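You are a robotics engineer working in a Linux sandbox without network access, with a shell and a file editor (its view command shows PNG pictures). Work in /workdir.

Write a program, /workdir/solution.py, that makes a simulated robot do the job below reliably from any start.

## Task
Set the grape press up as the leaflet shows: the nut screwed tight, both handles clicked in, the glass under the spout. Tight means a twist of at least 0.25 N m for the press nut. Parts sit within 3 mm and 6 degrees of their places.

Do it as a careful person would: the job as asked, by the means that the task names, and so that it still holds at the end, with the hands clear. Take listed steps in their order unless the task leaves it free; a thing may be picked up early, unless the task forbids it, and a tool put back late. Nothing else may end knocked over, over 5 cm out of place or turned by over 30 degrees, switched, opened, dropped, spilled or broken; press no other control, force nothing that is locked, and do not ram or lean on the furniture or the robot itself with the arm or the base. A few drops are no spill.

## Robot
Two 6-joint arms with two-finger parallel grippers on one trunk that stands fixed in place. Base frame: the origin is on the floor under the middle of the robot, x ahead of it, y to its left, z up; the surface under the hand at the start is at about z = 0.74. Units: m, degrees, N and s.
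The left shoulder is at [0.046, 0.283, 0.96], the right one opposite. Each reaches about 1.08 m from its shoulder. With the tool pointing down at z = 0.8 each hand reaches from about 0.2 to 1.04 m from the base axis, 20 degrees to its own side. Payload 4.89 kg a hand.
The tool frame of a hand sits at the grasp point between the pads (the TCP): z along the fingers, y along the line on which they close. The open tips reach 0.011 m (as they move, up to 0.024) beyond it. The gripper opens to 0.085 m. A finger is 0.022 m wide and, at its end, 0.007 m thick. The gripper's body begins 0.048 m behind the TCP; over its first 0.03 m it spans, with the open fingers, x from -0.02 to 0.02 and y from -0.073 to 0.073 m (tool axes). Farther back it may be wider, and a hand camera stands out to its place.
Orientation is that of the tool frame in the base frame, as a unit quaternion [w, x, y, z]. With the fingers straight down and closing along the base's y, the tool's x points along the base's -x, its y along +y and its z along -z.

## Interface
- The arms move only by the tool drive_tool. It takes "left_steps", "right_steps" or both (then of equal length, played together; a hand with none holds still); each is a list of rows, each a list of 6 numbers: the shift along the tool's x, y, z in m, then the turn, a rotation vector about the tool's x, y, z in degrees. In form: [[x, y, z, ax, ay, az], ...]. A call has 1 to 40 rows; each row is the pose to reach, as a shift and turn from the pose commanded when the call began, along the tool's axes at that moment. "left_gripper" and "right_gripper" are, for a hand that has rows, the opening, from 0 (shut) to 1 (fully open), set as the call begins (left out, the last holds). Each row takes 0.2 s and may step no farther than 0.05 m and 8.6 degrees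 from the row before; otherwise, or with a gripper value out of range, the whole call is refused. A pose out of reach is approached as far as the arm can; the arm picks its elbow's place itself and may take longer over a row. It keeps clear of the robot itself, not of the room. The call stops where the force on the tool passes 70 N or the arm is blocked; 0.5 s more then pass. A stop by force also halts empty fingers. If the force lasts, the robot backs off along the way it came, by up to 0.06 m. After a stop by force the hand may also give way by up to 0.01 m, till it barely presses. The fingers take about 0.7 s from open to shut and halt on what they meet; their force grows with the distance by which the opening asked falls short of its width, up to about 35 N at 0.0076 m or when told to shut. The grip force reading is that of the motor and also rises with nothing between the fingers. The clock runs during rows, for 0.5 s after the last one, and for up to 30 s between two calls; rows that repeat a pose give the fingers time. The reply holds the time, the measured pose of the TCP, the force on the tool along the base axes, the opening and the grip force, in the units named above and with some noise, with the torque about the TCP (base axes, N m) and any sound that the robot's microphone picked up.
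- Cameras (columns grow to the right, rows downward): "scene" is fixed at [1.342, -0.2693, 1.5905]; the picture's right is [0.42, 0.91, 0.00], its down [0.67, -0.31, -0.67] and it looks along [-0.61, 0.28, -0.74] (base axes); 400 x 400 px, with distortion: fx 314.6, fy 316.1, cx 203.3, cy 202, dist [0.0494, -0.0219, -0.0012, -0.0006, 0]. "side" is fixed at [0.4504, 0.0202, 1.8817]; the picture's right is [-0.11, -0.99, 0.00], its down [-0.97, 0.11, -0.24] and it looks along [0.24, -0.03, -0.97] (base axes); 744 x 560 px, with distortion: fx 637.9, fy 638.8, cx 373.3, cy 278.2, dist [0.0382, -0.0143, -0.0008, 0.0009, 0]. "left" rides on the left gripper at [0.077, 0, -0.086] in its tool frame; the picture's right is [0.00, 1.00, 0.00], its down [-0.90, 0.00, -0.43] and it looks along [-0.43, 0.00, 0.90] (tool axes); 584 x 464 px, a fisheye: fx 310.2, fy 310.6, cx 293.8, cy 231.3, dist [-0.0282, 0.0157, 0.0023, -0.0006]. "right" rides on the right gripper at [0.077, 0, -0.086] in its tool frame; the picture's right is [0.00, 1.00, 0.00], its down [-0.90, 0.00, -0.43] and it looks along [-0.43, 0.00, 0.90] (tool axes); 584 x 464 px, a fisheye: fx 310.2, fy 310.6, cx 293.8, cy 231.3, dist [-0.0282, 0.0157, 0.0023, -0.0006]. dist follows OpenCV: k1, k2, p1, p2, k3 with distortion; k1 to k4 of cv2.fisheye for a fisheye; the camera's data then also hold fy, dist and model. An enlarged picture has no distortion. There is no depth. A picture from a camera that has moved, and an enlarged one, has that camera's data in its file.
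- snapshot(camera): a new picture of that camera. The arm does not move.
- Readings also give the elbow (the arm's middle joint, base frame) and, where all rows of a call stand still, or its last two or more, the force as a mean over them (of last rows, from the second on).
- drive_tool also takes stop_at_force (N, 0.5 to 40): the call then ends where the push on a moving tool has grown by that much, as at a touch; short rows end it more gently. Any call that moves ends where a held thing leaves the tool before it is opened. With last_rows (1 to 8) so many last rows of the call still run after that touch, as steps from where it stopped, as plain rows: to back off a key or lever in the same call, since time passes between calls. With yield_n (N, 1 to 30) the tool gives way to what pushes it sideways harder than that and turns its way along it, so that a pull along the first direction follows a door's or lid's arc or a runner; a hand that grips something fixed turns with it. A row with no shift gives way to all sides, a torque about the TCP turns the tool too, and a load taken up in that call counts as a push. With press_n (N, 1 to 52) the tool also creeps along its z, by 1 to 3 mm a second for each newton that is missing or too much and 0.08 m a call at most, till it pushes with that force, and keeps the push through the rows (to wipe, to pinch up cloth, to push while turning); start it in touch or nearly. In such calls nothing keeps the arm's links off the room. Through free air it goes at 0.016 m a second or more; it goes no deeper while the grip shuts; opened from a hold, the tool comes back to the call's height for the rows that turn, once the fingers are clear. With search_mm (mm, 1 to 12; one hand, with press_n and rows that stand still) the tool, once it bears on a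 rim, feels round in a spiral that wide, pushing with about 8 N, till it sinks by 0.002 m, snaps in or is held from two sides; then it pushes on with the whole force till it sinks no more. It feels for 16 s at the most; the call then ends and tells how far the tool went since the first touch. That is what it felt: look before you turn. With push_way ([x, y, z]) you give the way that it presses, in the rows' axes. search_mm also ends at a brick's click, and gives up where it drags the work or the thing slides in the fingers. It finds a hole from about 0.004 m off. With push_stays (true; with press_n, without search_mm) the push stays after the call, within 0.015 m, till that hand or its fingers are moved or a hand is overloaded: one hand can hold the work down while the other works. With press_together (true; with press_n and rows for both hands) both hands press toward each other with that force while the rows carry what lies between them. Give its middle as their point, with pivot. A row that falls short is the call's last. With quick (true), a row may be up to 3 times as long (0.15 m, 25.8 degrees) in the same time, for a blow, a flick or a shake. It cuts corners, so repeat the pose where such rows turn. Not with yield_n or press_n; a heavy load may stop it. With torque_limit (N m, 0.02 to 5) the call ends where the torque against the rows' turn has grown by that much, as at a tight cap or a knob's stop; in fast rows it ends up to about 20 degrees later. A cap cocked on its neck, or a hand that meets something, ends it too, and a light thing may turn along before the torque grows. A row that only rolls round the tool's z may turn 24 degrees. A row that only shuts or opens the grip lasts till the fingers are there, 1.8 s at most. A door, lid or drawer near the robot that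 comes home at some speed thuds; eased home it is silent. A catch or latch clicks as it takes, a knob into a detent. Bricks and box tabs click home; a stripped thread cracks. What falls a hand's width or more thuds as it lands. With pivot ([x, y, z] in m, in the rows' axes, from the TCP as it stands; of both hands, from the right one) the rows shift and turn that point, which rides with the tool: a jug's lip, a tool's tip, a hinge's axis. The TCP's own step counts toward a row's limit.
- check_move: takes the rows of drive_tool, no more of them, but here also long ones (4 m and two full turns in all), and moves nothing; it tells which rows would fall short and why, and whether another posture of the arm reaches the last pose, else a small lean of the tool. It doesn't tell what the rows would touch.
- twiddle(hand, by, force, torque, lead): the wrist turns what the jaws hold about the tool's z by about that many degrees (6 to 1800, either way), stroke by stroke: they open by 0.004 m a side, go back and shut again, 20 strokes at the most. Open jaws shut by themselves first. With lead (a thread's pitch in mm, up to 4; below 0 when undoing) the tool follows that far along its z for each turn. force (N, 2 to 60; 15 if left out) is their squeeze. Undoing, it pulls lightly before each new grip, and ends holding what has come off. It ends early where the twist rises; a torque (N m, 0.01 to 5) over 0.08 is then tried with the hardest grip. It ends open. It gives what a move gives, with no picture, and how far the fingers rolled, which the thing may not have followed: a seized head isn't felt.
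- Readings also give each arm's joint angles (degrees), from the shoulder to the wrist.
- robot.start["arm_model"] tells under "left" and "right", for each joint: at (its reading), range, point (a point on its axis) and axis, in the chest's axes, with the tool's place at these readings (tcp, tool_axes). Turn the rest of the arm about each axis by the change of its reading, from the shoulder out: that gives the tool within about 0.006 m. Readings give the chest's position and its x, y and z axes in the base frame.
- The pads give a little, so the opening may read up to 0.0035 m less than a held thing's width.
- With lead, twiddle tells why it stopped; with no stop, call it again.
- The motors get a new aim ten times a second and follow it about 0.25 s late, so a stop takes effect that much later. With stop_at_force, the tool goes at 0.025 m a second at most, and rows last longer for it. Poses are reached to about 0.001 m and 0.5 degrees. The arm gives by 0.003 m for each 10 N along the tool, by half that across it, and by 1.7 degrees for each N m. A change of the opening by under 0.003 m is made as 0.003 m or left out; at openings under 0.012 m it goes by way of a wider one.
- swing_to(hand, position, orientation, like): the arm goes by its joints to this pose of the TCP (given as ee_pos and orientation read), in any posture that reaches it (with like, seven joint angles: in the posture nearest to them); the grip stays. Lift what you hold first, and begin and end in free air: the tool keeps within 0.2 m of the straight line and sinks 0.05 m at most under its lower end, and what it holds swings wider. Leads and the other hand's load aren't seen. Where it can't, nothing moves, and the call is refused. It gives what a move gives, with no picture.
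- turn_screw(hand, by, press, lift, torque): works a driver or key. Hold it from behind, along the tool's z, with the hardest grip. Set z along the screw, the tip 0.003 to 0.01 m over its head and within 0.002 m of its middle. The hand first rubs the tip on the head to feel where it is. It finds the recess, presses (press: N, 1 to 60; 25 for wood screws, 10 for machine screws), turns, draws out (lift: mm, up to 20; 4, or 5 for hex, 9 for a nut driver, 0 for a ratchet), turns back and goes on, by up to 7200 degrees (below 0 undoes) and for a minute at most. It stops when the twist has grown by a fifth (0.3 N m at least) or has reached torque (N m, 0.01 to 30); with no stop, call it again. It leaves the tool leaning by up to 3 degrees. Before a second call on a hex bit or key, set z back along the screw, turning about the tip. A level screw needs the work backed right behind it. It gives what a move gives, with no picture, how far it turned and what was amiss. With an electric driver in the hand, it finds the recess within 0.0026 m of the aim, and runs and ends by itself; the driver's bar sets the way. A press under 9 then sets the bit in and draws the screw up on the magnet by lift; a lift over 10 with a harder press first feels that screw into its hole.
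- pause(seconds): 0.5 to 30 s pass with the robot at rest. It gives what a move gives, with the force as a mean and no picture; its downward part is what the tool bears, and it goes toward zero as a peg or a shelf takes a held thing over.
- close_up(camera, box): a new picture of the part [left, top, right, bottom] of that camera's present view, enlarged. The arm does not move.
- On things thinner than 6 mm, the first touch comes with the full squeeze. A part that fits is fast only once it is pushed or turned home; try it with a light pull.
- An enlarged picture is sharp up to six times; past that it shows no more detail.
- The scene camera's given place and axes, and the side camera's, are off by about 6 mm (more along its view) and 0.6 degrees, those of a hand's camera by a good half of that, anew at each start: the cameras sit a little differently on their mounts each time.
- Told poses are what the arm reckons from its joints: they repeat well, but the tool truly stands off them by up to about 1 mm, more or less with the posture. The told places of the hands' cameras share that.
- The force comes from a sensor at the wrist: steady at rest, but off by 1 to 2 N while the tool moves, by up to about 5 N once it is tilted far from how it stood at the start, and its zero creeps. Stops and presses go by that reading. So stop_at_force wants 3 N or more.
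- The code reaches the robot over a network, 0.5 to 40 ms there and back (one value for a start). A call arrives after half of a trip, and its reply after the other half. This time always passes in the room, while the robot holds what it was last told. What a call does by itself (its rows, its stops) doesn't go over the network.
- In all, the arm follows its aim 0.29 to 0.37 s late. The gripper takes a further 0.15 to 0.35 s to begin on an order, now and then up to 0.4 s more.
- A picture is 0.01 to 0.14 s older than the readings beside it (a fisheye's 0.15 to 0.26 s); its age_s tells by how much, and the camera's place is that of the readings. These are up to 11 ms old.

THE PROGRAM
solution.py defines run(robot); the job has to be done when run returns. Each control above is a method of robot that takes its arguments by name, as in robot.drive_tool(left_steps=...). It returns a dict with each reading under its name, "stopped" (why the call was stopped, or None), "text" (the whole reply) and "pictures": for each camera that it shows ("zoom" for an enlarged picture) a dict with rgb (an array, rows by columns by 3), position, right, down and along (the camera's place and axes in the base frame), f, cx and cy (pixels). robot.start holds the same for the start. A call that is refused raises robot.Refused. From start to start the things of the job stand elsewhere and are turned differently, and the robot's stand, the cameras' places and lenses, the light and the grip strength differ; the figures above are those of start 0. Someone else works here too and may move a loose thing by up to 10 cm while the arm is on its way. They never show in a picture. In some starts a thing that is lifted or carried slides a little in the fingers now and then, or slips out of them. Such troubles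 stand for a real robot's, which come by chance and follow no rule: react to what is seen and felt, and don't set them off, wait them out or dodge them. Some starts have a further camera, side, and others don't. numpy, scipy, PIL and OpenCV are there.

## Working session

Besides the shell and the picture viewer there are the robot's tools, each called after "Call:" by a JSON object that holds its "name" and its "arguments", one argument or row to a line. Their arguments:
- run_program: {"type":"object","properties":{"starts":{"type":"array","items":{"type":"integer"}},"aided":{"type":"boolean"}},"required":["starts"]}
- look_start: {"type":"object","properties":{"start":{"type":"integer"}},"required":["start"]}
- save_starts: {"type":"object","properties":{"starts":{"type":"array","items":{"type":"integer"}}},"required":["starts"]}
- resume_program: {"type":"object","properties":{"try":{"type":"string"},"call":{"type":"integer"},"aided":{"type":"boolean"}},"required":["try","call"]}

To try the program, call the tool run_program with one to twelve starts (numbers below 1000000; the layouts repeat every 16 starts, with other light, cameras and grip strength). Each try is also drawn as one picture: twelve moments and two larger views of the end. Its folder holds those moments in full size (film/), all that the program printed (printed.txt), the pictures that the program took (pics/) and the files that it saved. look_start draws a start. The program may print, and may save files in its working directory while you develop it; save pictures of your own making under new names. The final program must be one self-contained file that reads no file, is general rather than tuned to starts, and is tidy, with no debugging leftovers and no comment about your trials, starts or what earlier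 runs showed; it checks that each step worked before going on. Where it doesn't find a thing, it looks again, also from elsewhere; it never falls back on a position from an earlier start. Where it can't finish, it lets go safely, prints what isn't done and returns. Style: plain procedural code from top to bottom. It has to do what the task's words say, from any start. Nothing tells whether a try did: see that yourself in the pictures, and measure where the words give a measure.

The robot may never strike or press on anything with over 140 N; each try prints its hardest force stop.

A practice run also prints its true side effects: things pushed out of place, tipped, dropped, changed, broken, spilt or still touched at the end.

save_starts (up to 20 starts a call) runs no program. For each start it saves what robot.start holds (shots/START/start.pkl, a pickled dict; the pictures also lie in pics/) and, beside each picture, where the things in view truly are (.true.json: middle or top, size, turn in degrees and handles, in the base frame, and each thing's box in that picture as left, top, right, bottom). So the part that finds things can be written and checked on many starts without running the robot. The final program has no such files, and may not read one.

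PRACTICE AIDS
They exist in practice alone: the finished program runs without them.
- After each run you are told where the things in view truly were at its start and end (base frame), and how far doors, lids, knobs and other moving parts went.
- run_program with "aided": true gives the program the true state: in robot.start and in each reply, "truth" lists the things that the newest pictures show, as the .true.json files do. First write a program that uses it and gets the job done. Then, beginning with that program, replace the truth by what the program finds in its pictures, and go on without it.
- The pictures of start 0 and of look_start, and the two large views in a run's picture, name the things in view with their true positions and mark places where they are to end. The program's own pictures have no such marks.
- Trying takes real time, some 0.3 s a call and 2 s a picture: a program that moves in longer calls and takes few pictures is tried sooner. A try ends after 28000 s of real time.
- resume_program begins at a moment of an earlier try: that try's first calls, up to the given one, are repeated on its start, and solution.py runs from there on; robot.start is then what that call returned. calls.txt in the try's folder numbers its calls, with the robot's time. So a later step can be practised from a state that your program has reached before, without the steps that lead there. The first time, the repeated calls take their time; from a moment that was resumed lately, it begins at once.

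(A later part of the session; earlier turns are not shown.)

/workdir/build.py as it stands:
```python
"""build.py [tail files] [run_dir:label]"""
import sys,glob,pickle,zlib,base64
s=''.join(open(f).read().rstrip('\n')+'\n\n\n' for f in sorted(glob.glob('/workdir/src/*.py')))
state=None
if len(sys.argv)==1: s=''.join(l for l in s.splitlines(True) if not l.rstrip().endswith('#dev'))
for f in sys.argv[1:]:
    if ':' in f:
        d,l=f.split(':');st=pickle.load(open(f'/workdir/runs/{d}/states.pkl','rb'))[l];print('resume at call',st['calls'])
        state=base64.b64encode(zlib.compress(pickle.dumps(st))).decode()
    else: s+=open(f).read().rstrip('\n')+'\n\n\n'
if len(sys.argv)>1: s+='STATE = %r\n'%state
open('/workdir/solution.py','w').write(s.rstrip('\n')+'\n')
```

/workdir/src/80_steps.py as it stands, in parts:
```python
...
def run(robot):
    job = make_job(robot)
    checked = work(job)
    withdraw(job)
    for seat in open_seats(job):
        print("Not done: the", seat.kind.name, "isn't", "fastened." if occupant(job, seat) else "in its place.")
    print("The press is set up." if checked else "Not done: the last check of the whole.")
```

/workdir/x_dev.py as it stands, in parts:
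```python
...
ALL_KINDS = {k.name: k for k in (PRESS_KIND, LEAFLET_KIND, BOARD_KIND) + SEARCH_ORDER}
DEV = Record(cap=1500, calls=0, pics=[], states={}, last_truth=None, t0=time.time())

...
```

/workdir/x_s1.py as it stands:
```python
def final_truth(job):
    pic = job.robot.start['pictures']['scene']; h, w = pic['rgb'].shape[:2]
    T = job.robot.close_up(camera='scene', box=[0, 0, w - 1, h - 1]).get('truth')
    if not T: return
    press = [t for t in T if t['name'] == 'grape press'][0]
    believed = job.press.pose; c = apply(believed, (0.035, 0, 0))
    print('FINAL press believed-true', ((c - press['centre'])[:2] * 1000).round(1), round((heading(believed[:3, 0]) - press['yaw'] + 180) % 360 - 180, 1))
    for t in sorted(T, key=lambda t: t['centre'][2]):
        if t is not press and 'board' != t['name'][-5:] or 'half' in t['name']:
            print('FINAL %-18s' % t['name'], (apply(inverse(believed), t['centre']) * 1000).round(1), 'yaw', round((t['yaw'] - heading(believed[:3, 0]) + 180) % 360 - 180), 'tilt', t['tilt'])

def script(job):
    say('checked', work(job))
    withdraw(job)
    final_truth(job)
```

Call:
{"name": "run_program", "arguments": {
  "starts": [160,161,162,163,164,165,166,167,168,169,170,171],
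  "aided": false
}}

```text
start 160: the program ran to its end; ended at 1279 s after 577 calls; force stops 0; side effects: none; picture: runs/031_start160/film.png
truly, at the start (base frame, m): grape press middle [0.666, -0.011, 0.853], turned 177.0 degrees; half round board middle [0.611, 0.258, 0.759], turned 96.0 degrees; half round board middle [0.622, -0.211, 0.764], turned -40.0 degrees; notched block middle [0.823, 0.386, 0.761], turned 0.0 degrees; notched block middle [0.761, -0.249, 0.761], turned 66.0 degrees; notched block middle [0.819, 0.333, 0.761], turned -172.0 degrees; notched block middle [0.908, -0.163, 0.761], turned 131.0 degrees; thrust plate middle [0.635, 0.381, 0.761], turned -88.0 degrees; brass grate middle [0.78, -0.352, 0.771], turned -90.0 degrees; tasting glass middle [0.618, -0.375, 0.773], turned -168.0 degrees; press nut middle [0.857, -0.39, 0.764], turned -173.0 degrees; press handle middle [0.919, 0.285, 0.761], turned 116.0 degrees; press handle middle [0.88, 0.233, 0.761], turned 163.0 degrees; pale press parts board middle [0.785, 0.278, 0.754], turned -89.0 degrees; dark press parts board middle [0.78, -0.282, 0.752], turned -90.0 degrees
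truly, at the end (base frame, m): grape press middle [0.666, -0.011, 0.853], turned 177.0 degrees; half round board middle [0.702, 0.018, 0.884], turned -3.0 degrees; half round board middle [0.699, -0.042, 0.884], turned 177.0 degrees; notched block middle [0.702, 0.014, 0.915], turned -3.0 degrees; notched block middle [0.674, -0.011, 0.902], turned 87.0 degrees; notched block middle [0.699, -0.04, 0.915], turned -4.0 degrees; notched block middle [0.728, -0.014, 0.902], turned -93.0 degrees; thrust plate middle [0.701, -0.013, 0.934], turned -132.0 degrees; brass grate middle [0.609, -0.008, 0.837], turned -3.0 degrees; tasting glass middle [0.568, -0.004, 0.78], turned -151.0 degrees; press nut middle [0.701, -0.013, 0.956], turned 125.0 degrees; press handle middle [0.674, 0.027, 0.979], turned 40.0 degrees; press handle middle [0.728, -0.052, 0.979], turned 163.0 degrees
truly, parts that move: blue gift box left inner wall turns from 90 (shut) to 0 (open) degrees: 0 at the start, 0 to 0 on the way, 0 at the end; blue gift box right inner wall turns from 90 (shut) to 0 (open) degrees: 0 at the start, 0 to 0 on the way, 0 at the end
Setback: the half round board has moved
The nut is tight at 0.45 N m.
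A handle has clicked in.
Setback: the handle has slipped out of the fingers
A handle has clicked in.
The press is set up.

start 161: the program ran to its end; ended at 1312 s after 585 calls; force stops 0; side effects: none; picture: runs/031_start161/film.png
truly, at the start (base frame, m): grape press middle [0.657, -0.058, 0.853], turned -178.0 degrees; half round board middle [0.625, 0.206, 0.766], turned -103.0 degrees; half round board middle [0.544, -0.263, 0.754], turned 128.0 degrees; notched block middle [0.705, 0.177, 0.761], turned -90.0 degrees; notched block middle [0.681, -0.272, 0.761], turned -118.0 degrees; notched block middle [0.809, 0.186, 0.761], turned 38.0 degrees; notched block middle [0.854, -0.267, 0.761], turned -133.0 degrees; thrust plate middle [0.656, 0.339, 0.762], turned 142.0 degrees; brass grate middle [0.737, -0.401, 0.771], turned -96.0 degrees; tasting glass middle [0.652, -0.393, 0.778], turned -96.0 degrees; press nut middle [0.825, -0.417, 0.764], turned 2.0 degrees; press handle middle [0.883, 0.3, 0.756], turned -11.0 degrees; press handle middle [0.796, 0.301, 0.761], turned -136.0 degrees; dark press parts board middle [0.744, -0.331, 0.752], turned -96.0 degrees; pale press parts board middle [0.73, 0.232, 0.754], turned -90.0 degrees
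truly, at the end (base frame, m): grape press middle [0.657, -0.058, 0.853], turned -178.0 degrees; half round board middle [0.691, -0.027, 0.884], turned 2.0 degrees; half round board middle [0.693, -0.088, 0.884], turned -179.0 degrees; notched block middle [0.72, -0.056, 0.902], turned -88.0 degrees; notched block middle [0.666, -0.059, 0.902], turned -88.0 degrees; notched block middle [0.691, -0.031, 0.915], turned 2.0 degrees; notched block middle [0.694, -0.085, 0.915], turned -178.0 degrees; thrust plate middle [0.693, -0.058, 0.934], turned 120.0 degrees; brass grate middle [0.6, -0.06, 0.837], turned 2.0 degrees; tasting glass middle [0.558, -0.062, 0.78], turned -78.0 degrees; press nut middle [0.692, -0.057, 0.956], turned -25.0 degrees; press handle middle [0.649, -0.037, 0.979], turned 163.0 degrees; press handle middle [0.736, -0.078, 0.979], turned 114.0 degrees
truly, parts that move: blue gift box left back ear turns from 90 (shut) to 0 (open) degrees: 0 at the start, 0 to 0 on the way, 0 at the end; blue gift box left lid wing turns from 90 (shut) to 0 (open) degrees: 0 at the start, 0 to 0 on the way, 0 at the end; blue gift box tuck flap turns from 90 (shut) to 0 (open) degrees: -0 at the start, -0 to -0 on the way, -0 at the end; blue gift box lid turns from 90 (shut) to 0 (open) degrees: -0 at the start, -0 to -0 on the way, -0 at the end; blue gift box back wall turns from 90 (shut) to 0 (open) degrees: -0 at the start, -0 to -0 on the way, -0 at the end
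Setback: the notched block has slipped out of the fingers
The nut is tight at 0.43 N m.
A handle has clicked in.
A handle has clicked in.
The press is set up.

start 162: the program ran to its end; ended at 1233 s after 543 calls; force stops 0; side effects: none; picture: runs/031_start162/film.png
truly, at the start (base frame, m): grape press middle [0.647, 0.052, 0.853], turned -1.0 degrees; half round board middle [0.497, 0.238, 0.76], turned 46.0 degrees; half round board middle [0.561, -0.135, 0.766], turned -168.0 degrees; notched block middle [0.81, 0.28, 0.761], turned 48.0 degrees; notched block middle [0.803, -0.204, 0.761], turned 92.0 degrees; notched block middle [0.795, 0.4, 0.761], turned 136.0 degrees; notched block middle [0.716, -0.213, 0.761], turned 91.0 degrees; thrust plate middle [0.543, 0.393, 0.762], turned 166.0 degrees; brass grate middle [0.662, -0.299, 0.771], turned -93.0 degrees; tasting glass middle [0.526, -0.31, 0.778], turned -156.0 degrees; press nut middle [0.799, -0.327, 0.764], turned 25.0 degrees; press handle middle [0.691, 0.28, 0.761], turned 165.0 degrees; press handle middle [0.745, 0.252, 0.761], turned -169.0 degrees; pale press parts board middle [0.68, 0.332, 0.754], turned -90.0 degrees; dark press parts board middle [0.665, -0.229, 0.752], turned -93.0 degrees
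truly, at the end (base frame, m): grape press middle [0.647, 0.052, 0.853], turned -1.0 degrees; half round board middle [0.611, 0.022, 0.884], turned 180.0 degrees; half round board middle [0.613, 0.083, 0.884], turned -1.0 degrees; notched block middle [0.585, 0.054, 0.902], turned -91.0 degrees; notched block middle [0.611, 0.079, 0.915], turned -1.0 degrees; notched block middle [0.611, 0.026, 0.915], turned 179.0 degrees; notched block middle [0.638, 0.052, 0.902], turned 89.0 degrees; thrust plate middle [0.612, 0.053, 0.934], turned 139.0 degrees; brass grate middle [0.703, 0.052, 0.837], turned -1.0 degrees; tasting glass middle [0.746, 0.051, 0.78], turned 5.0 degrees; press nut middle [0.612, 0.052, 0.956], turned -54.0 degrees; press handle middle [0.584, 0.091, 0.979], turned 145.0 degrees; press handle middle [0.64, 0.013, 0.979], turned 144.0 degrees; pale press parts board middle [0.68, 0.332, 0.754], turned -90.0 degrees
truly, parts that move: blue gift box back wall turns from 90 (shut) to 0 (open) degrees: -0 at the start, -0 to -0 on the way, -0 at the end; blue gift box left back ear turns from 90 (shut) to 0 (open) degrees: 0 at the start, 0 to 0 on the way, 0 at the end; blue gift box left wall top turns from 90 (shut) to 0 (open) degrees: 0 at the start, 0 to 0 on the way, 0 at the end; blue gift box tuck flap turns from 90 (shut) to 0 (open) degrees: -0 at the start, -0 to -0 on the way, -0 at the end
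The nut is tight at 0.55 N m.
A handle has clicked in.
A handle has clicked in.
The press is set up.

start 163: the program ran to its end; ended at 2061 s after 975 calls; force stops 0; side effects: none; picture: runs/031_start163/film.png
truly, at the start (base frame, m): grape press middle [0.63, 0.1, 0.853], turned -90.0 degrees; half round board middle [0.491, 0.363, 0.766], turned -19.0 degrees; half round board middle [0.442, -0.081, 0.754], turned 87.0 degrees; notched block middle [0.62, 0.342, 0.761], turned 73.0 degrees; notched block middle [0.587, -0.093, 0.761], turned -166.0 degrees; notched block middle [0.765, 0.329, 0.761], turned 60.0 degrees; notched block middle [0.726, -0.269, 0.761], turned 157.0 degrees; thrust plate middle [0.517, 0.471, 0.762], turned 115.0 degrees; brass grate middle [0.63, -0.252, 0.771], turned -90.0 degrees; tasting glass middle [0.532, -0.308, 0.778], turned -72.0 degrees; press nut middle [0.76, -0.14, 0.764], turned -115.0 degrees; press handle middle [0.687, 0.314, 0.761], turned 109.0 degrees; press handle middle [0.698, 0.391, 0.761], turned -166.0 degrees; pale press parts board middle [0.63, 0.382, 0.754], turned -90.0 degrees; press leaflet middle [0.915, 0.295, 0.873], turned -91.0 degrees; dark press parts board middle [0.63, -0.182, 0.752], turned -90.0 degrees
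truly, at the end (base frame, m): grape press middle [0.63, 0.1, 0.853], turned -90.0 degrees; half round board middle [0.661, 0.135, 0.884], turned -90.0 degrees; half round board middle [0.6, 0.134, 0.884], turned 90.0 degrees; notched block middle [0.631, 0.107, 0.902], turned 0.0 degrees; notched block middle [0.63, 0.162, 0.902], turned 180.0 degrees; notched block middle [0.657, 0.134, 0.915], turned -90.0 degrees; notched block middle [0.602, 0.135, 0.915], turned -90.0 degrees; thrust plate middle [0.629, 0.135, 0.934], turned 86.0 degrees; brass grate middle [0.63, 0.043, 0.837], turned -90.0 degrees; tasting glass middle [0.63, 0.001, 0.78], turned 26.0 degrees; press nut middle [0.63, 0.135, 0.956], turned -140.0 degrees; press handle middle [0.593, 0.104, 0.979], turned 151.0 degrees; press handle middle [0.667, 0.165, 0.979], turned 150.0 degrees; pale press parts board middle [0.63, 0.382, 0.754], turned -90.0 degrees
truly, parts that move: blue gift box left lid wing turns from 90 (shut) to 0 (open) degrees: 0 at the start, 0 to 0 on the way, 0 at the end
Setback: no loose grate is to be seen
Setback: no loose grate is to be seen
Setback: no loose grate is to be seen
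Setback: no loose grate is to be seen
Setback: no loose grate is to be seen
Setback: the notched block has slipped out of the fingers
The nut is tight at 0.43 N m.
A handle has clicked in.
A handle has clicked in.
The press is set up.

start 164: the program ran to its end; ended at 1399 s after 637 calls; force stops 0; side effects: none; picture: runs/031_start164/film.png
truly, at the start (base frame, m): grape press middle [0.78, 0.0, 0.853], turned -90.0 degrees; half round board middle [0.637, 0.224, 0.766], turned -114.0 degrees; half round board middle [0.659, -0.242, 0.766], turned 30.0 degrees; notched block middle [0.845, 0.402, 0.761], turned 47.0 degrees; notched block middle [0.753, -0.235, 0.761], turned -89.0 degrees; notched block middle [0.852, 0.231, 0.761], turned 59.0 degrees; notched block middle [0.834, -0.208, 0.761], turned 151.0 degrees; thrust plate middle [0.592, 0.373, 0.757], turned 98.0 degrees; brass grate middle [0.78, -0.36, 0.771], turned -89.0 degrees; tasting glass middle [0.617, -0.407, 0.773], turned -28.0 degrees; press nut middle [0.934, -0.353, 0.762], turned 141.0 degrees; press handle middle [0.798, 0.317, 0.761], turned 111.0 degrees; press handle middle [0.783, 0.264, 0.761], turned 172.0 degrees; pale press parts board middle [0.768, 0.296, 0.754], turned -91.0 degrees; dark press parts board middle [0.779, -0.29, 0.752], turned -89.0 degrees
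truly, at the end (base frame, m): grape press middle [0.78, 0.0, 0.853], turned -90.0 degrees; half round board middle [0.811, 0.036, 0.884], turned -89.0 degrees; half round board middle [0.751, 0.034, 0.884], turned 90.0 degrees; notched block middle [0.753, 0.036, 0.915], turned -91.0 degrees; notched block middle [0.808, 0.035, 0.915], turned -90.0 degrees; notched block middle [0.781, 0.008, 0.902], turned 0.0 degrees; notched block middle [0.78, 0.062, 0.902], turned 180.0 degrees; thrust plate middle [0.78, 0.036, 0.934], turned 88.0 degrees; brass grate middle [0.781, -0.058, 0.837], turned -90.0 degrees; tasting glass middle [0.781, -0.099, 0.78], turned 82.0 degrees; press nut middle [0.78, 0.035, 0.956], turned -141.0 degrees; press handle middle [0.818, 0.065, 0.979], turned -156.0 degrees; press handle middle [0.743, 0.005, 0.979], turned 169.0 degrees
truly, parts that move: blue gift box front wall turns from 90 (shut) to 0 (open) degrees: 0 at the start, 0 to 0 on the way, 0 at the end
Setback: the grate has slipped out of the fingers
The nut is tight at 0.42 N m.
A handle has clicked in.
Setback: the handle has slipped out of the fingers
A handle has clicked in.
The press is set up.

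start 165: the program ran to its end; ended at 1369 s after 606 calls; force stops 0; side effects: none; picture: runs/031_start165/film.png
truly, at the start (base frame, m): grape press middle [0.764, -0.055, 0.853], turned -90.0 degrees; half round board middle [0.574, 0.122, 0.762], turned -77.0 degrees; half round board middle [0.571, -0.224, 0.764], turned 2.0 degrees; notched block middle [0.86, 0.341, 0.761], turned -89.0 degrees; notched block middle [0.773, -0.337, 0.761], turned 179.0 degrees; notched block middle [0.867, 0.18, 0.761], turned 72.0 degrees; notched block middle [0.737, -0.253, 0.761], turned -90.0 degrees; thrust plate middle [0.594, 0.37, 0.76], turned -134.0 degrees; brass grate middle [0.73, -0.402, 0.771], turned -90.0 degrees; tasting glass middle [0.653, -0.436, 0.778], turned 101.0 degrees; press nut middle [0.848, -0.283, 0.764], turned -7.0 degrees; press handle middle [0.671, 0.241, 0.761], turned -168.0 degrees; press handle middle [0.674, 0.127, 0.761], turned 85.0 degrees; pale press parts board middle [0.739, 0.239, 0.754], turned -93.0 degrees; dark press parts board middle [0.73, -0.332, 0.752], turned -90.0 degrees
truly, at the end (base frame, m): grape press middle [0.764, -0.055, 0.853], turned -90.0 degrees; half round board middle [0.794, -0.019, 0.884], turned -90.0 degrees; half round board middle [0.734, -0.021, 0.884], turned 90.0 degrees; notched block middle [0.737, -0.02, 0.915], turned 90.0 degrees; notched block middle [0.792, -0.021, 0.915], turned -90.0 degrees; notched block middle [0.764, -0.047, 0.902], turned 0.0 degrees; notched block middle [0.764, 0.007, 0.902], turned 0.0 degrees; thrust plate middle [0.764, -0.02, 0.934], turned -175.0 degrees; brass grate middle [0.765, -0.113, 0.837], turned 90.0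 degrees; tasting glass middle [0.765, -0.153, 0.78], turned -145.0 degrees; press nut middle [0.764, -0.02, 0.956], turned 39.0 degrees; press handle middle [0.727, -0.05, 0.979], turned 154.0 degrees; press handle middle [0.802, 0.01, 0.979], turned 150.0 degrees
truly, parts that move: blue gift box back wall turns from 90 (shut) to 0 (open) degrees: -0 at the start, -0 to -0 on the way, -0 at the end; blue gift box right front ear turns from 90 (shut) to 0 (open) degrees: -0 at the start, -0 to -0 on the way, -0 at the end; blue gift box left inner wall turns from 90 (shut) to 0 (open) degrees: 0 at the start, 0 to 0 on the way, 0 at the end; blue gift box left wall top turns from 90 (shut) to 0 (open) degrees: 0 at the start, 0 to 0 on the way, 0 at the end; blue gift box lid turns from 90 (shut) to 0 (open) degrees: -0 at the start, -0 to -0 on the way, -0 at the end; blue gift box left lid wing turns from 90 (shut) to 0 (open) degrees: 0 at the start, 0 to 0 on the way, 0 at the end; blue gift box left back ear turns from 90 (shut) to 0 (open) degrees: 0 at the start, 0 to 0 on the way, 0 at the end
Setback: the half round board has moved
Setback: the notched block has slipped out of the fingers
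The nut is tight at 0.50 N m.
A handle has clicked in.
A handle has clicked in.
The press is set up.

start 166: the program ran to its end; ended at 1241 s after 562 calls; force stops 0; side effects: none; picture: runs/031_start166/film.png
truly, at the start (base frame, m): grape press middle [0.73, 0.1, 0.853], turned -90.0 degrees; half round board middle [0.621, 0.336, 0.766], turned -91.0 degrees; half round board middle [0.607, -0.129, 0.766], turned -147.0 degrees; notched block middle [0.816, 0.47, 0.761], turned 145.0 degrees; notched block middle [0.707, -0.18, 0.761], turned 75.0 degrees; notched block middle [0.885, 0.295, 0.749], turned -101.0 degrees; notched block middle [0.854, -0.109, 0.761], turned 131.0 degrees; thrust plate middle [0.619, 0.469, 0.762], turned -115.0 degrees; brass grate middle [0.737, -0.262, 0.771], turned -90.0 degrees; tasting glass middle [0.603, -0.26, 0.778], turned 37.0 degrees; press nut middle [0.9, -0.243, 0.758], turned -68.0 degrees; press handle middle [0.795, 0.37, 0.761], turned 89.0 degrees; press handle middle [0.822, 0.318, 0.761], turned 76.0 degrees; pale press parts board middle [0.721, 0.392, 0.754], turned -91.0 degrees; dark press parts board middle [0.737, -0.192, 0.752], turned -90.0 degrees
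truly, at the end (base frame, m): grape press middle [0.73, 0.1, 0.853], turned -90.0 degrees; half round board middle [0.761, 0.136, 0.884], turned -89.0 degrees; half round board middle [0.7, 0.135, 0.884], turned 90.0 degrees; notched block middle [0.702, 0.136, 0.915], turned 90.0 degrees; notched block middle [0.756, 0.135, 0.915], turned 90.0 degrees; notched block middle [0.731, 0.108, 0.902], turned 0.0 degrees; notched block middle [0.73, 0.162, 0.902], turned 180.0 degrees; thrust plate middle [0.729, 0.135, 0.934], turned -147.0 degrees; brass grate middle [0.73, 0.043, 0.837], turned -90.0 degrees; tasting glass middle [0.73, 0.003, 0.78], turned 119.0 degrees; press nut middle [0.73, 0.135, 0.956], turned 40.0 degrees; press handle middle [0.767, 0.166, 0.979], turned 78.0 degrees; press handle middle [0.694, 0.104, 0.979], turned 63.0 degrees; pale press parts board middle [0.721, 0.392, 0.754], turned -91.0 degrees
truly, parts that move: blue gift box left outer wall turns from 90 (shut) to 0 (open) degrees: -0 at the start, -0 to -0 on the way, -0 at the end
The nut is tight at 0.47 N m.
A handle has clicked in.
A handle has clicked in.
The press is set up.

start 167: the program ran to its end; ended at 1364 s after 630 calls; force stops 0; side effects: none; picture: runs/031_start167/film.png
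truly, at the start (base frame, m): grape press middle [0.687, -0.034, 0.853], turned -177.0 degrees; half round board middle [0.638, 0.2, 0.766], turned -149.0 degrees; half round board middle [0.634, -0.312, 0.766], turned 123.0 degrees; notched block middle [0.749, 0.215, 0.761], turned 83.0 degrees; notched block middle [0.885, -0.454, 0.761], turned -117.0 degrees; notched block middle [0.864, 0.097, 0.76], turned -86.0 degrees; notched block middle [0.879, -0.244, 0.761], turned 96.0 degrees; thrust plate middle [0.631, 0.337, 0.761], turned 141.0 degrees; brass grate middle [0.749, -0.412, 0.771], turned -87.0 degrees; tasting glass middle [0.638, -0.459, 0.778], turned -22.0 degrees; press nut middle [0.758, -0.244, 0.764], turned -94.0 degrees; press handle middle [0.885, 0.234, 0.761], turned 77.0 degrees; press handle middle [0.909, 0.168, 0.761], turned 155.0 degrees; pale press parts board middle [0.78, 0.232, 0.754], turned -90.0 degrees; dark press parts board middle [0.745, -0.342, 0.752], turned -87.0 degrees
truly, at the end (base frame, m): grape press middle [0.687, -0.035, 0.853], turned -177.0 degrees; half round board middle [0.72, -0.002, 0.884], turned 4.0 degrees; half round board middle [0.723, -0.063, 0.884], turned -177.0 degrees; notched block middle [0.75, -0.031, 0.902], turned -87.0 degrees; notched block middle [0.721, -0.007, 0.915], turned -176.0 degrees; notched block middle [0.696, -0.035, 0.902], turned -87.0 degrees; notched block middle [0.724, -0.06, 0.915], turned -176.0 degrees; thrust plate middle [0.722, -0.033, 0.934], turned 128.0 degrees; brass grate middle [0.631, -0.038, 0.837], turned 3.0 degrees; tasting glass middle [0.588, -0.04, 0.78], turned -1.0 degrees; press nut middle [0.722, -0.033, 0.956], turned 151.0 degrees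; press handle middle [0.68, -0.009, 0.979], turned -129.0 degrees; press handle middle [0.764, -0.056, 0.979], turned 175.0 degrees
truly, parts that move: blue gift box left back ear turns from 90 (shut) to 0 (open) degrees: 0 at the start, 0 to 0 on the way, 0 at the end; blue gift box back wall turns from 90 (shut) to 0 (open) degrees: -0 at the start, -0 to -0 on the way, -0 at the end; blue gift box tuck flap turns from 90 (shut) to 0 (open) degrees: -0 at the start, -0 to -0 on the way, -0 at the end; blue gift box left lid wing turns from 90 (shut) to 0 (open) degrees: 0 at the start, 0 to 0 on the way, 0 at the end; blue gift box lid turns from 90 (shut) to 0 (open) degrees: -0 at the start, -0 to -0 on the way, -0 at the end; blue gift box left inner wall turns from 90 (shut) to 0 (open) degrees: 0 at the start, 0 to 0 on the way, 0 at the end; blue gift box left wall top turns from 90 (shut) to 0 (open) degrees: 0 at the start, 0 to 0 on the way, 0 at the end
The nut is tight at 0.62 N m.
A handle has clicked in.
Setback: the handle has moved
A handle has clicked in.
The press is set up.

start 168: the program ran to its end; ended at 1211 s after 561 calls; force stops 0; side effects: none; picture: runs/031_start168/film.png
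truly, at the start (base frame, m): grape press middle [0.671, 0.059, 0.853], turned -9.0 degrees; half round board middle [0.623, 0.266, 0.766], turned -179.0 degrees; half round board middle [0.579, -0.144, 0.766], turned -91.0 degrees; notched block middle [0.842, 0.227, 0.761], turned 178.0 degrees; notched block middle [0.695, -0.174, 0.761], turned -85.0 degrees; notched block middle [0.76, 0.277, 0.761], turned -90.0 degrees; notched block middle [0.754, -0.154, 0.761], turned -112.0 degrees; thrust plate middle [0.659, 0.393, 0.762], turned -111.0 degrees; brass grate middle [0.73, -0.296, 0.771], turned -85.0 degrees; tasting glass middle [0.553, -0.304, 0.766], turned -153.0 degrees; press nut middle [0.888, -0.236, 0.758], turned -116.0 degrees; press handle middle [0.82, 0.431, 0.761], turned -146.0 degrees; press handle middle [0.72, 0.265, 0.761], turned 142.0 degrees; pale press parts board middle [0.73, 0.332, 0.754], turned -90.0 degrees; dark press parts board middle [0.725, -0.226, 0.752], turned -85.0 degrees
truly, at the end (base frame, m): grape press middle [0.671, 0.059, 0.853], turned -9.0 degrees; half round board middle [0.632, 0.034, 0.884], turned 171.0 degrees; half round board middle [0.641, 0.094, 0.884], turned -9.0 degrees; notched block middle [0.632, 0.039, 0.915], turned 172.0 degrees; notched block middle [0.61, 0.068, 0.902], turned 81.0 degrees; notched block middle [0.664, 0.06, 0.902], turned 81.0 degrees; notched block middle [0.641, 0.092, 0.915], turned 171.0 degrees; thrust plate middle [0.636, 0.065, 0.934], turned -137.0 degrees; brass grate middle [0.727, 0.05, 0.837], turned 171.0 degrees; tasting glass middle [0.767, 0.044, 0.78], turned 9.0 degrees; press nut middle [0.637, 0.065, 0.956], turned 142.0 degrees; press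 handle middle [0.675, 0.035, 0.979], turned -151.0 degrees; press handle middle [0.599, 0.095, 0.979], turned 165.0 degrees
The nut is tight at 0.49 N m.
A handle has clicked in.
A handle has clicked in.
The press is set up.

start 169: the program ran to its end; ended at 1276 s after 559 calls; force stops 0; side effects: none; picture: runs/031_start169/film.png
truly, at the start (base frame, m): grape press middle [0.68, -0.05, 0.853], turned -90.0 degrees; half round board middle [0.559, 0.188, 0.766], turned -91.0 degrees; half round board middle [0.511, -0.31, 0.763], turned -174.0 degrees; notched block middle [0.634, 0.19, 0.761], turned -91.0 degrees; notched block middle [0.651, -0.314, 0.761], turned 121.0 degrees; notched block middle [0.777, 0.315, 0.761], turned -172.0 degrees; notched block middle [0.731, -0.251, 0.761], turned -100.0 degrees; thrust plate middle [0.538, 0.341, 0.762], turned 82.0 degrees; brass grate middle [0.679, -0.408, 0.771], turned -88.0 degrees; tasting glass middle [0.51, -0.454, 0.766], turned 52.0 degrees; press nut middle [0.811, -0.426, 0.764], turned -176.0 degrees; press handle middle [0.727, 0.159, 0.761], turned 122.0 degrees; press handle middle [0.681, 0.248, 0.761], turned -173.0 degrees; pale press parts board middle [0.66, 0.244, 0.754], turned -91.0 degrees; dark press parts board middle [0.677, -0.338, 0.752], turned -88.0 degrees; press leaflet middle [0.958, 0.082, 0.873], turned -90.0 degrees
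truly, at the end (base frame, m): grape press middle [0.68, -0.05, 0.853], turned -90.0 degrees; half round board middle [0.71, -0.015, 0.884], turned -90.0 degrees; half round board middle [0.65, -0.015, 0.884], turned 90.0 degrees; notched block middle [0.679, -0.042, 0.902], turned 0.0 degrees; notched block middle [0.653, -0.015, 0.915], turned -90.0 degrees; notched block middle [0.708, -0.015, 0.915], turned -90.0 degrees; notched block middle [0.68, 0.012, 0.902], turned 180.0 degrees; thrust plate middle [0.679, -0.016, 0.934], turned 51.0 degrees; brass grate middle [0.68, -0.107, 0.837], turned 90.0 degrees; tasting glass middle [0.68, -0.148, 0.78], turned 163.0 degrees; press nut middle [0.68, -0.015, 0.956], turned -122.0 degrees; press handle middle [0.655, -0.056, 0.979], turned 158.0 degrees; press handle middle [0.705, 0.026, 0.979], turned 155.0 degrees; dark press parts board middle [0.677, -0.338, 0.752], turned -88.0 degrees
truly, parts that move: blue gift box left wall top turns from 90 (shut) to 0 (open) degrees: 0 at the start, 0 to 0 on the way, 0 at the end; blue gift box left inner wall turns from 90 (shut) to 0 (open) degrees: 0 at the start, 0 to 0 on the way, 0 at the end
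Setback: the notched block has moved
The nut is tight at 0.44 N m.
A handle has clicked in.
A handle has clicked in.
The press is set up.

start 170: the program ran to its end; ended at 1201 s after 553 calls; force stops 0; side effects: none; picture: runs/031_start170/film.png
truly, at the start (base frame, m): grape press middle [0.692, -0.07, 0.853], turned -176.0 degrees; half round board middle [0.563, 0.148, 0.763], turned 4.0 degrees; half round board middle [0.614, -0.3, 0.766], turned -3.0 degrees; notched block middle [0.762, 0.343, 0.761], turned 173.0 degrees; notched block middle [0.746, -0.258, 0.761], turned -73.0 degrees; notched block middle [0.752, 0.226, 0.761], turned 95.0 degrees; notched block middle [0.843, -0.264, 0.761], turned 163.0 degrees; thrust plate middle [0.586, 0.31, 0.762], turned -163.0 degrees; brass grate middle [0.745, -0.406, 0.771], turned -90.0 degrees; tasting glass middle [0.603, -0.412, 0.778], turned 179.0 degrees; press nut middle [0.879, -0.408, 0.764], turned -10.0 degrees; press handle middle [0.796, 0.178, 0.761], turned 116.0 degrees; press handle middle [0.907, 0.236, 0.749], turned 28.0 degrees; dark press parts board middle [0.746, -0.336, 0.752], turned -90.0 degrees; pale press parts board middle [0.726, 0.233, 0.754], turned -90.0 degrees
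truly, at the end (base frame, m): grape press middle [0.692, -0.07, 0.853], turned -176.0 degrees; half round board middle [0.728, -0.099, 0.884], turned -176.0 degrees; half round board middle [0.724, -0.038, 0.884], turned 4.0 degrees; notched block middle [0.724, -0.041, 0.915], turned 4.0 degrees; notched block middle [0.7, -0.07, 0.902], turned -86.0 degrees; notched block middle [0.728, -0.095, 0.915], turned -175.0 degrees; notched block middle [0.753, -0.066, 0.902], turned -86.0 degrees; thrust plate middle [0.726, -0.068, 0.934], turned 163.0 degrees; brass grate middle [0.635, -0.075, 0.837], turned 4.0 degrees; tasting glass middle [0.594, -0.077, 0.78], turned -165.0 degrees; press nut middle [0.727, -0.068, 0.956], turned -26.0 degrees; press handle middle [0.683, -0.047, 0.979], turned 142.0 degrees; press handle middle [0.77, -0.089, 0.979], turned -120.0 degrees
truly, parts that move: blue gift box front wall turns from 90 (shut) to 0 (open) degrees: 0 at the start, 0 to 0 on the way, 0 at the end; blue gift box right front ear turns from 90 (shut) to 0 (open) degrees: -0 at the start, -0 to -0 on the way, -0 at the end; blue gift box left front ear turns from 90 (shut) to 0 (open) degrees: -0 at the start, -0 to -0 on the way, -0 at the end
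The nut is tight at 0.48 N m.
A handle has clicked in.
A handle has clicked in.
The press is set up.

start 171: the program ran to its end; ended at 1320 s after 585 calls; force stops 0; side effects: none; picture: runs/031_start171/film.png
truly, at the start (base frame, m): grape press middle [0.582, 0.043, 0.853], turned -2.0 degrees; half round board middle [0.478, 0.305, 0.766], turned 10.0 degrees; half round board middle [0.435, -0.226, 0.754], turned -149.0 degrees; notched block middle [0.64, 0.458, 0.761], turned -50.0 degrees; notched block middle [0.653, -0.18, 0.761], turned -9.0 degrees; notched block middle [0.683, 0.239, 0.761], turned 155.0 degrees; notched block middle [0.782, -0.182, 0.759], turned 15.0 degrees; thrust plate middle [0.5, 0.471, 0.762], turned 125.0 degrees; brass grate middle [0.62, -0.301, 0.771], turned -94.0 degrees; tasting glass middle [0.502, -0.348, 0.778], turned 110.0 degrees; press nut middle [0.747, -0.317, 0.764], turned 85.0 degrees; press handle middle [0.765, 0.449, 0.756], turned 60.0 degrees; press handle middle [0.604, 0.364, 0.761], turned 124.0 degrees; dark press parts board middle [0.624, -0.231, 0.752], turned -94.0 degrees; pale press parts board middle [0.609, 0.352, 0.754], turned -91.0 degrees
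truly, at the end (base frame, m): grape press middle [0.582, 0.043, 0.853], turned -2.0 degrees; half round board middle [0.548, 0.074, 0.884], turned -2.0 degrees; half round board middle [0.546, 0.014, 0.884], turned 178.0 degrees; notched block middle [0.547, 0.018, 0.915], turned -1.0 degrees; notched block middle [0.52, 0.045, 0.902], turned 89.0 degrees; notched block middle [0.575, 0.043, 0.902], turned 89.0 degrees; notched block middle [0.548, 0.071, 0.915], turned -1.0 degrees; thrust plate middle [0.548, 0.044, 0.934], turned 78.0 degrees; brass grate middle [0.639, 0.042, 0.837], turned -2.0 degrees; tasting glass middle [0.681, 0.04, 0.78], turned -90.0 degrees; press nut middle [0.547, 0.044, 0.956], turned -30.0 degrees; press handle middle [0.588, 0.02, 0.979], turned 154.0 degrees; press handle middle [0.506, 0.068, 0.979], turned 125.0 degrees; pale press parts board middle [0.609, 0.352, 0.754], turned -91.0 degrees
truly, parts that move: blue gift box front wall turns from 90 (shut) to 0 (open) degrees: 0 at the start, 0 to 0 on the way, 0 at the end; blue gift box left front ear turns from 90 (shut) to 0 (open) degrees: -0 at the start, -0 to -0 on the way, -0 at the end; blue gift box left inner wall turns from 90 (shut) to 0 (open) degrees: 0 at the start, 0 to 0 on the way, 0 at the end
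The nut is tight at 0.51 N m.
A handle has clicked in.
A handle has clicked in.
The press is set up.
```

```bash
cd /workdir && ls runs/031_start163 && ls runs/031_start163/pics | head -8 && ls runs/031_start163/pics | wc -l && ls runs/031_start163/film
```

```text
calls.txt
film
film.png
pics
printed.txt
solution.py
000_left.json
000_left.png
000_right.json
000_right.png
000_scene.json
000_scene.png
000_side.json
000_side.png
750
00_0s.png
01_54s.png
02_100s.png
03_204s.png
04_296s.png
05_481s.png
06_678s.png
07_996s.png
08_1169s.png
09_1459s.png
10_1705s.png
11_2061s.png
```

View /workdir/runs/031_start163/film.png

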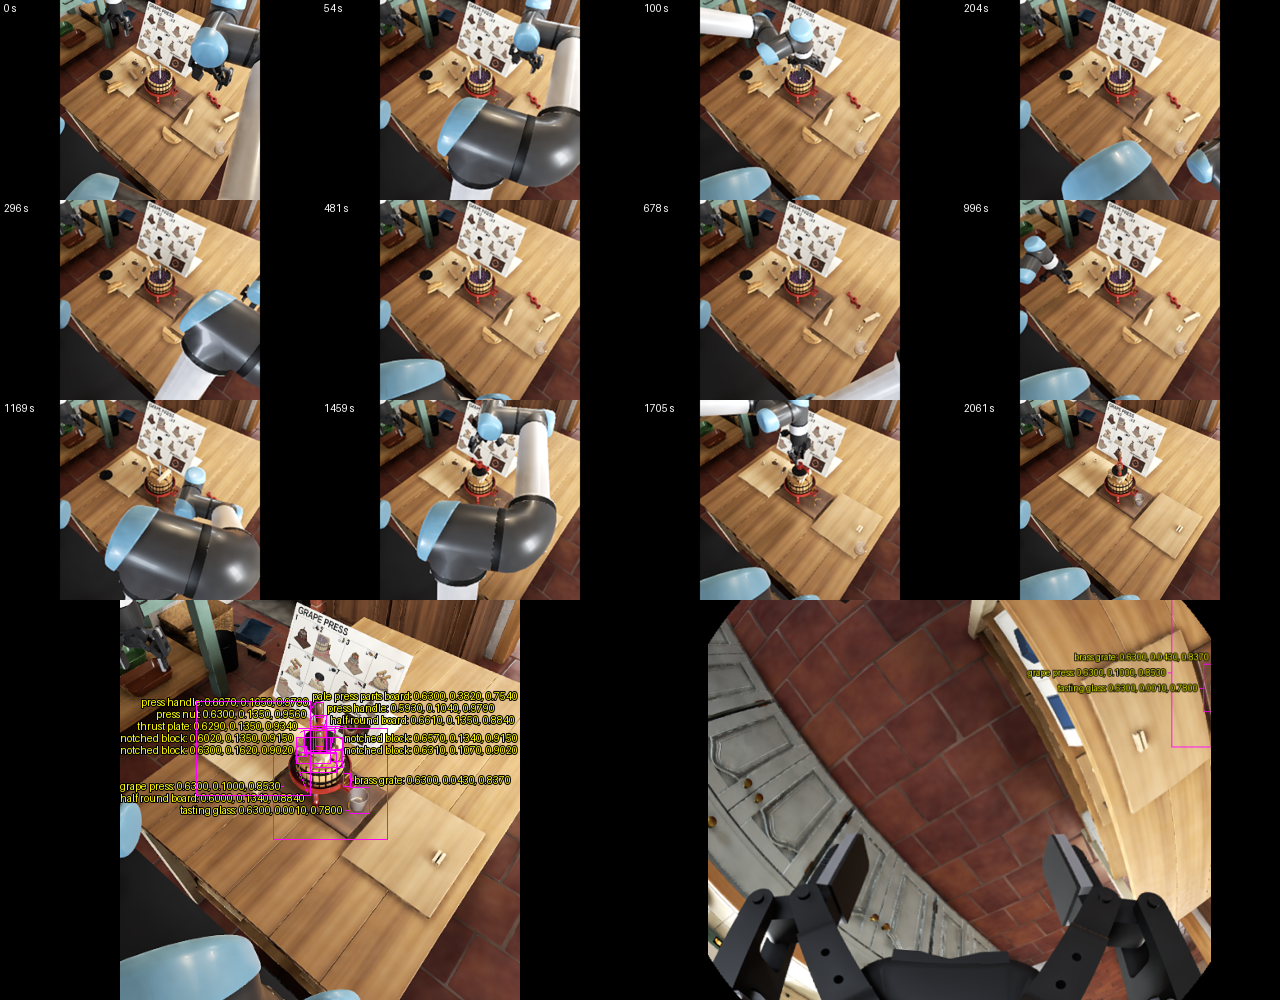

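```bash
cd /workdir && cp solution.py final_031.py && sed 's/cap=1500/cap=215/' x_dev.py > /tmp/x_dev_short.py && python build.py /tmp/x_dev_short.py x_s1.py && cat off.py pv.py
```

```text
import sys,pickle,time,glob
for f in sorted(glob.glob('/workdir/src/*.py')): exec(compile(open(f).read(),f,'exec'))
exec(open('/workdir/x_dev.py').read().replace("open('log.txt', 'w')","sys.stdout"))
def state(run,label): return thaw(Record(start=None),pickle.load(open(f'/workdir/runs/{run}/states.pkl','rb'))[label])
def V(p):
    v=make_view(dict(rgb=cv2.imdecode(p['jpg'],1),right=p['camera'][:3,0],down=p['camera'][:3,1],along=p['camera'][:3,2],position=p['camera'][:3,3],f=p['f'],cx=p['centre'][0],cy=p['centre'][1]))
    v.screens=apply(p['tool'],gripper(round(p['opening']/MM)).screens);v.p=p;return v
def pics(run): return pickle.load(open(f'/workdir/runs/{run}/pics.pkl','rb'))
"""pv.py run pic... : pictures of a run with the program's belief (just after the picture) drawn in"""
from dev import *
np.set_printoptions(suppress=True,linewidth=200)
KINDS={k.name:k for k in (PRESS_KIND, LEAFLET_KIND, BOARD_KIND) + SEARCH_ORDER}
def pics(run): return pickle.load(open(f'/workdir/runs/{run}/pics.pkl','rb'))
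def view(p):
    v=make_view(dict(rgb=cv2.imdecode(p['jpg'],1),right=p['camera'][:3,0],down=p['camera'][:3,1],along=p['camera'][:3,2],position=p['camera'][:3,3],f=p['f'],cx=p['centre'][0],cy=p['centre'][1]))
    v.tool=p['tool'];v.screens=apply(v.tool,gripper(round(p['opening']/MM)).screens);v.p=p
    return v
if __name__=='__main__':
    P=pics(sys.argv[1]);ims=[]
    args=[a for a in sys.argv[2:] if a[0]!='+'];raw='+raw' in sys.argv
    for i in map(int,args):
        v=view(P[i]);things=P[min(i+1,len(P)-1) if '+next' in sys.argv else i]['things']
        ims.append(overlay(v,[] if raw else [(FINE_PRESS if n=='press' else KINDS[n].model,pose) for n,pose in things if n not in('parts board',)],label=str(i),count=500))
    n=len(ims);mont(ims,'v/a.png',2 if n<=4 else 3 if n<=9 else 4,1 if n<=4 else 0.7 if n<=9 else 0.5)
```

Call:
{"name": "run_program", "arguments": {
  "starts": [163],
  "aided": true
}}

```text
start 163: the program ran to its end; ended at 471 s after 216 calls; force stops 0; side effects: none; picture: runs/032_start163/film.png
truly, at the start (base frame, m): grape press middle [0.63, 0.1, 0.853], turned -90.0 degrees; half round board middle [0.491, 0.363, 0.766], turned -19.0 degrees; half round board middle [0.442, -0.081, 0.754], turned 87.0 degrees; notched block middle [0.62, 0.342, 0.761], turned 73.0 degrees; notched block middle [0.587, -0.093, 0.761], turned -166.0 degrees; notched block middle [0.765, 0.329, 0.761], turned 60.0 degrees; notched block middle [0.726, -0.269, 0.761], turned 157.0 degrees; thrust plate middle [0.517, 0.471, 0.762], turned 115.0 degrees; brass grate middle [0.63, -0.252, 0.771], turned -90.0 degrees; tasting glass middle [0.532, -0.308, 0.778], turned -72.0 degrees; press nut middle [0.76, -0.14, 0.764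], turned -115.0 degrees; press handle middle [0.687, 0.314, 0.761], turned 109.0 degrees; press handle middle [0.698, 0.391, 0.761], turned -166.0 degrees; pale press parts board middle [0.63, 0.382, 0.754], turned -90.0 degrees; press leaflet middle [0.915, 0.295, 0.873], turned -91.0 degrees; dark press parts board middle [0.63, -0.182, 0.752], turned -90.0 degrees
truly, at the end (base frame, m): grape press middle [0.601, 0.092, 0.853], turned -89.0 degrees; half round board middle [0.631, 0.128, 0.884], turned -89.0 degrees; half round board middle [0.569, 0.125, 0.884], turned 91.0 degrees; notched block middle [0.601, 0.1, 0.902], turned 1.0 degrees; notched block middle [0.599, 0.154, 0.902], turned -179.0 degrees; notched block middle [0.765, 0.329, 0.761], turned 60.0 degrees; notched block middle [0.726, -0.269, 0.761], turned 157.0 degrees; thrust plate middle [0.517, 0.471, 0.762], turned 115.0 degrees; brass grate middle [0.602, 0.035, 0.837], turned -89.0 degrees; tasting glass middle [0.532, -0.308, 0.778], turned -72.0 degrees; press nut middle [0.76, -0.14, 0.764], turned -115.0 degrees; press handle middle [0.687, 0.314, 0.761], turned 109.0 degrees; press handle middle [0.698, 0.391, 0.761], turned -166.0 degrees; pale press parts board middle [0.63, 0.382, 0.754], turned -90.0 degrees; press leaflet middle [0.915, 0.295, 0.873], turned -91.0 degrees; dark press parts board middle [0.63, -0.182, 0.752], turned -90.0 degrees
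truly, parts that move: blue gift box left lid wing turns from 90 (shut) to 0 (open) degrees: 0 at the start, 0 to 0 on the way, 0 at the end
f DEV.calls > DEV.cap: raise Cap('call cap')
                            ^^^^^^^^^^^^^^^^^^^^^
<run_path>.Cap: call cap
```

```bash
cd /workdir && head -70 runs/032_start163/log.txt | grep -v "(pic" | cut -c1-150; ls runs/031_start163/pics | grep png | sed -n 1,70p | tr '\n' ' '; cat runs/031_start163/pics/$(ls runs/031_start163/pics | grep json | sed -n 6p); cat mont.py
```

```text
found press [628.2 132.1 739.3] yaw -90.0 tilt 0.1 0.61
found leaflet [822.3 301.1 738.7] yaw -3.3 tilt 0.3 0.55
found press [628.7 132.2 739.3] yaw -90.1 tilt 0.1 0.63
calibration left [0.69 0.64 0.6  0.66 0.16 0.19 0.1 ]
found press [599.  123.8 739. ] yaw -88.6 tilt 0.1 0.63
calibration left [0.7  0.61 0.59 0.6  0.62 0.61 0.68]
found press [595.9 122.1 739.2] yaw -89.0 tilt 0.1 0.57
calibration right [0.56 0.63 0.62 0.59 0.65 0.66 0.59]
refound leaflet [824.7 296.6 739.9] yaw -1.3 tilt 0.2
found half round board [471.9 -83.1 741.3] yaw 87.4 tilt 1.4 0.86
found half round board [481.4 333.5 752.3] yaw -18.5 tilt 0.0 0.7
found thrust plate [517.1 470.4 751.9] yaw -3.2 tilt 0.1 0.66
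found nut [ 759.7 -140.8  752.5] yaw 65.2 tilt 0.4 0.63
found stand [650.1 461.4 752.1] yaw 0.2 tilt 0.0 0.76
found stand [720.1 411.6 752.2] yaw -0.1 tilt 0.0 0.75
found grate's holder [ 629.8 -253.1  752.5] yaw 90.0 tilt 0.1 0.66
found board [ 630.  -183.6  740. ] yaw -0.2 tilt 0.2 0.75
found board [630.3 381.1 740. ] yaw 0.0 tilt 0.0 0.64
found notched block [586.9 -94.7 762.6] yaw 14.1 tilt 5.8 0.79
found notched block [ 725.6 -270.1  761.4] yaw 157.1 tilt 1.3 0.75
found notched block [765.2 328.5 761.6] yaw 59.8 tilt 0.4 0.67
found notched block [620.3 341.4 761.1] yaw 72.6 tilt 0.4 0.67
found handle [698.3 391.8 761.7] yaw -162.5 tilt 90.2 0.62
found handle [688.3 314.3 761.1] yaw -96.8 tilt 90.9 0.59
found glass [ 531.9 -309.   751.9] yaw 3.2 tilt 0.2 0.66
== STATE bearings call 91 t 175.8 real 137 cpu 49
refit grate [ 629.5 -252.6  750.2] yaw 90.0 tilt 0.7 0.46 [0.4  0.53]
000_left.png 000_right.png 000_scene.png 000_side.png 005_zoom.png 008_zoom.png 010_zoom.png 014_zoom.png 017_zoom.png 021_zoom.png 023_zoom.png 025_zoom.png 028_zoom.png 030_zoom.png 032_zoom.png 036_zoom.png 039_zoom.png 041_zoom.png 043_zoom.png 046_zoom.png 048_zoom.png 052_zoom.png 055_zoom.png 057_zoom.png 060_zoom.png 062_zoom.png 066_zoom.png 069_zoom.png 071_zoom.png 075_zoom.png 078_zoom.png 080_zoom.png 083_zoom.png 085_zoom.png 088_zoom.png 090_zoom.png 093_zoom.png 097_zoom.png 099_zoom.png 1002_zoom.png 1003_zoom.png 1005_zoom.png 1006_zoom.png 1015_zoom.png 1017_zoom.png 1019_zoom.png 1021_zoom.png 1023_zoom.png 1025_zoom.png 1027_zoom.png 1029_zoom.png 102_zoom.png 1031_zoom.png 1033_zoom.png 1035_zoom.png 104_zoom.png 106_zoom.png 108_zoom.png 111_zoom.png 113_zoom.png 115_zoom.png 117_zoom.png 120_zoom.png 122_zoom.png 124_zoom.png 127_zoom.png 129_zoom.png 131_zoom.png 133_zoom.png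 135_zoom.png {"position": [0.5731, 0.2329, 1.2668], "right": [0.0018, 1.0, -0.0009], "down": [0.5217, -0.0002, 0.8532], "along": [0.8532, -0.002, -0.5217], "f": 432.4, "cx": 292.5, "cy": 468.2, "age_s": 0.211}import sys,cv2,numpy as np
def mont(files,out,cols=2,scale=1.0):
    ims=[cv2.imread(f) if isinstance(f,str) else f for f in files]
    ims=[cv2.resize(i,None,fx=scale,fy=scale,interpolation=cv2.INTER_AREA if scale<1 else cv2.INTER_CUBIC) for i in ims]
    h=max(i.shape[0] for i in ims);w=max(i.shape[1] for i in ims)
    rows=(len(ims)+cols-1)//cols
    M=np.zeros((rows*h,cols*w,3),np.uint8)
    for k,i in enumerate(ims):
        M[k//cols*h:k//cols*h+i.shape[0],k%cols*w:k%cols*w+i.shape[1]]=i
    cv2.imwrite(out,M)
if __name__=='__main__':
    mont(sys.argv[4:],sys.argv[1],int(sys.argv[2]),float(sys.argv[3]))
```

```bash
cd /workdir && P=runs/031_start163/pics; python mont.py v/a.png 3 0.7 $P/088_zoom.png $P/090_zoom.png $P/093_zoom.png $P/097_zoom.png $P/099_zoom.png $P/102_zoom.png; for i in 085 088 090 093; do cat $P/${i}_zoom.json; echo; done
```

```text
{"position": [0.6875, 0.0924, 1.1456], "right": [-0.0009, -1.0, 0.0003], "down": [-0.9012, 0.0009, 0.4334], "along": [-0.4334, 0.0001, -0.9012], "f": 587.8, "cx": 290.0, "cy": 476.3, "age_s": 0.232}
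{"position": [0.6856, -0.0119, 1.0479], "right": [-0.8654, -0.5012, 0.0023], "down": [-0.3507, 0.6089, 0.7115], "along": [-0.358, 0.6149, -0.7027], "f": 415.5, "cx": 290.2, "cy": 445.4, "age_s": 0.214}
{"position": [0.519, 0.033, 1.0476], "right": [-0.5006, 0.8657, 0.0006], "down": [0.6075, 0.3508, 0.7127], "along": [0.6167, 0.3572, -0.7014], "f": 415.5, "cx": 290.2, "cy": 444.6, "age_s": 0.218}
{"position": [0.6252, 0.141, 1.0775], "right": [1.0, 0.0012, 0.0041], "down": [-0.0007, -0.9018, 0.4321], "along": [0.0042, -0.4321, -0.9018], "f": 415.5, "cx": 290.2, "cy": 445.4, "age_s": 0.201}
```

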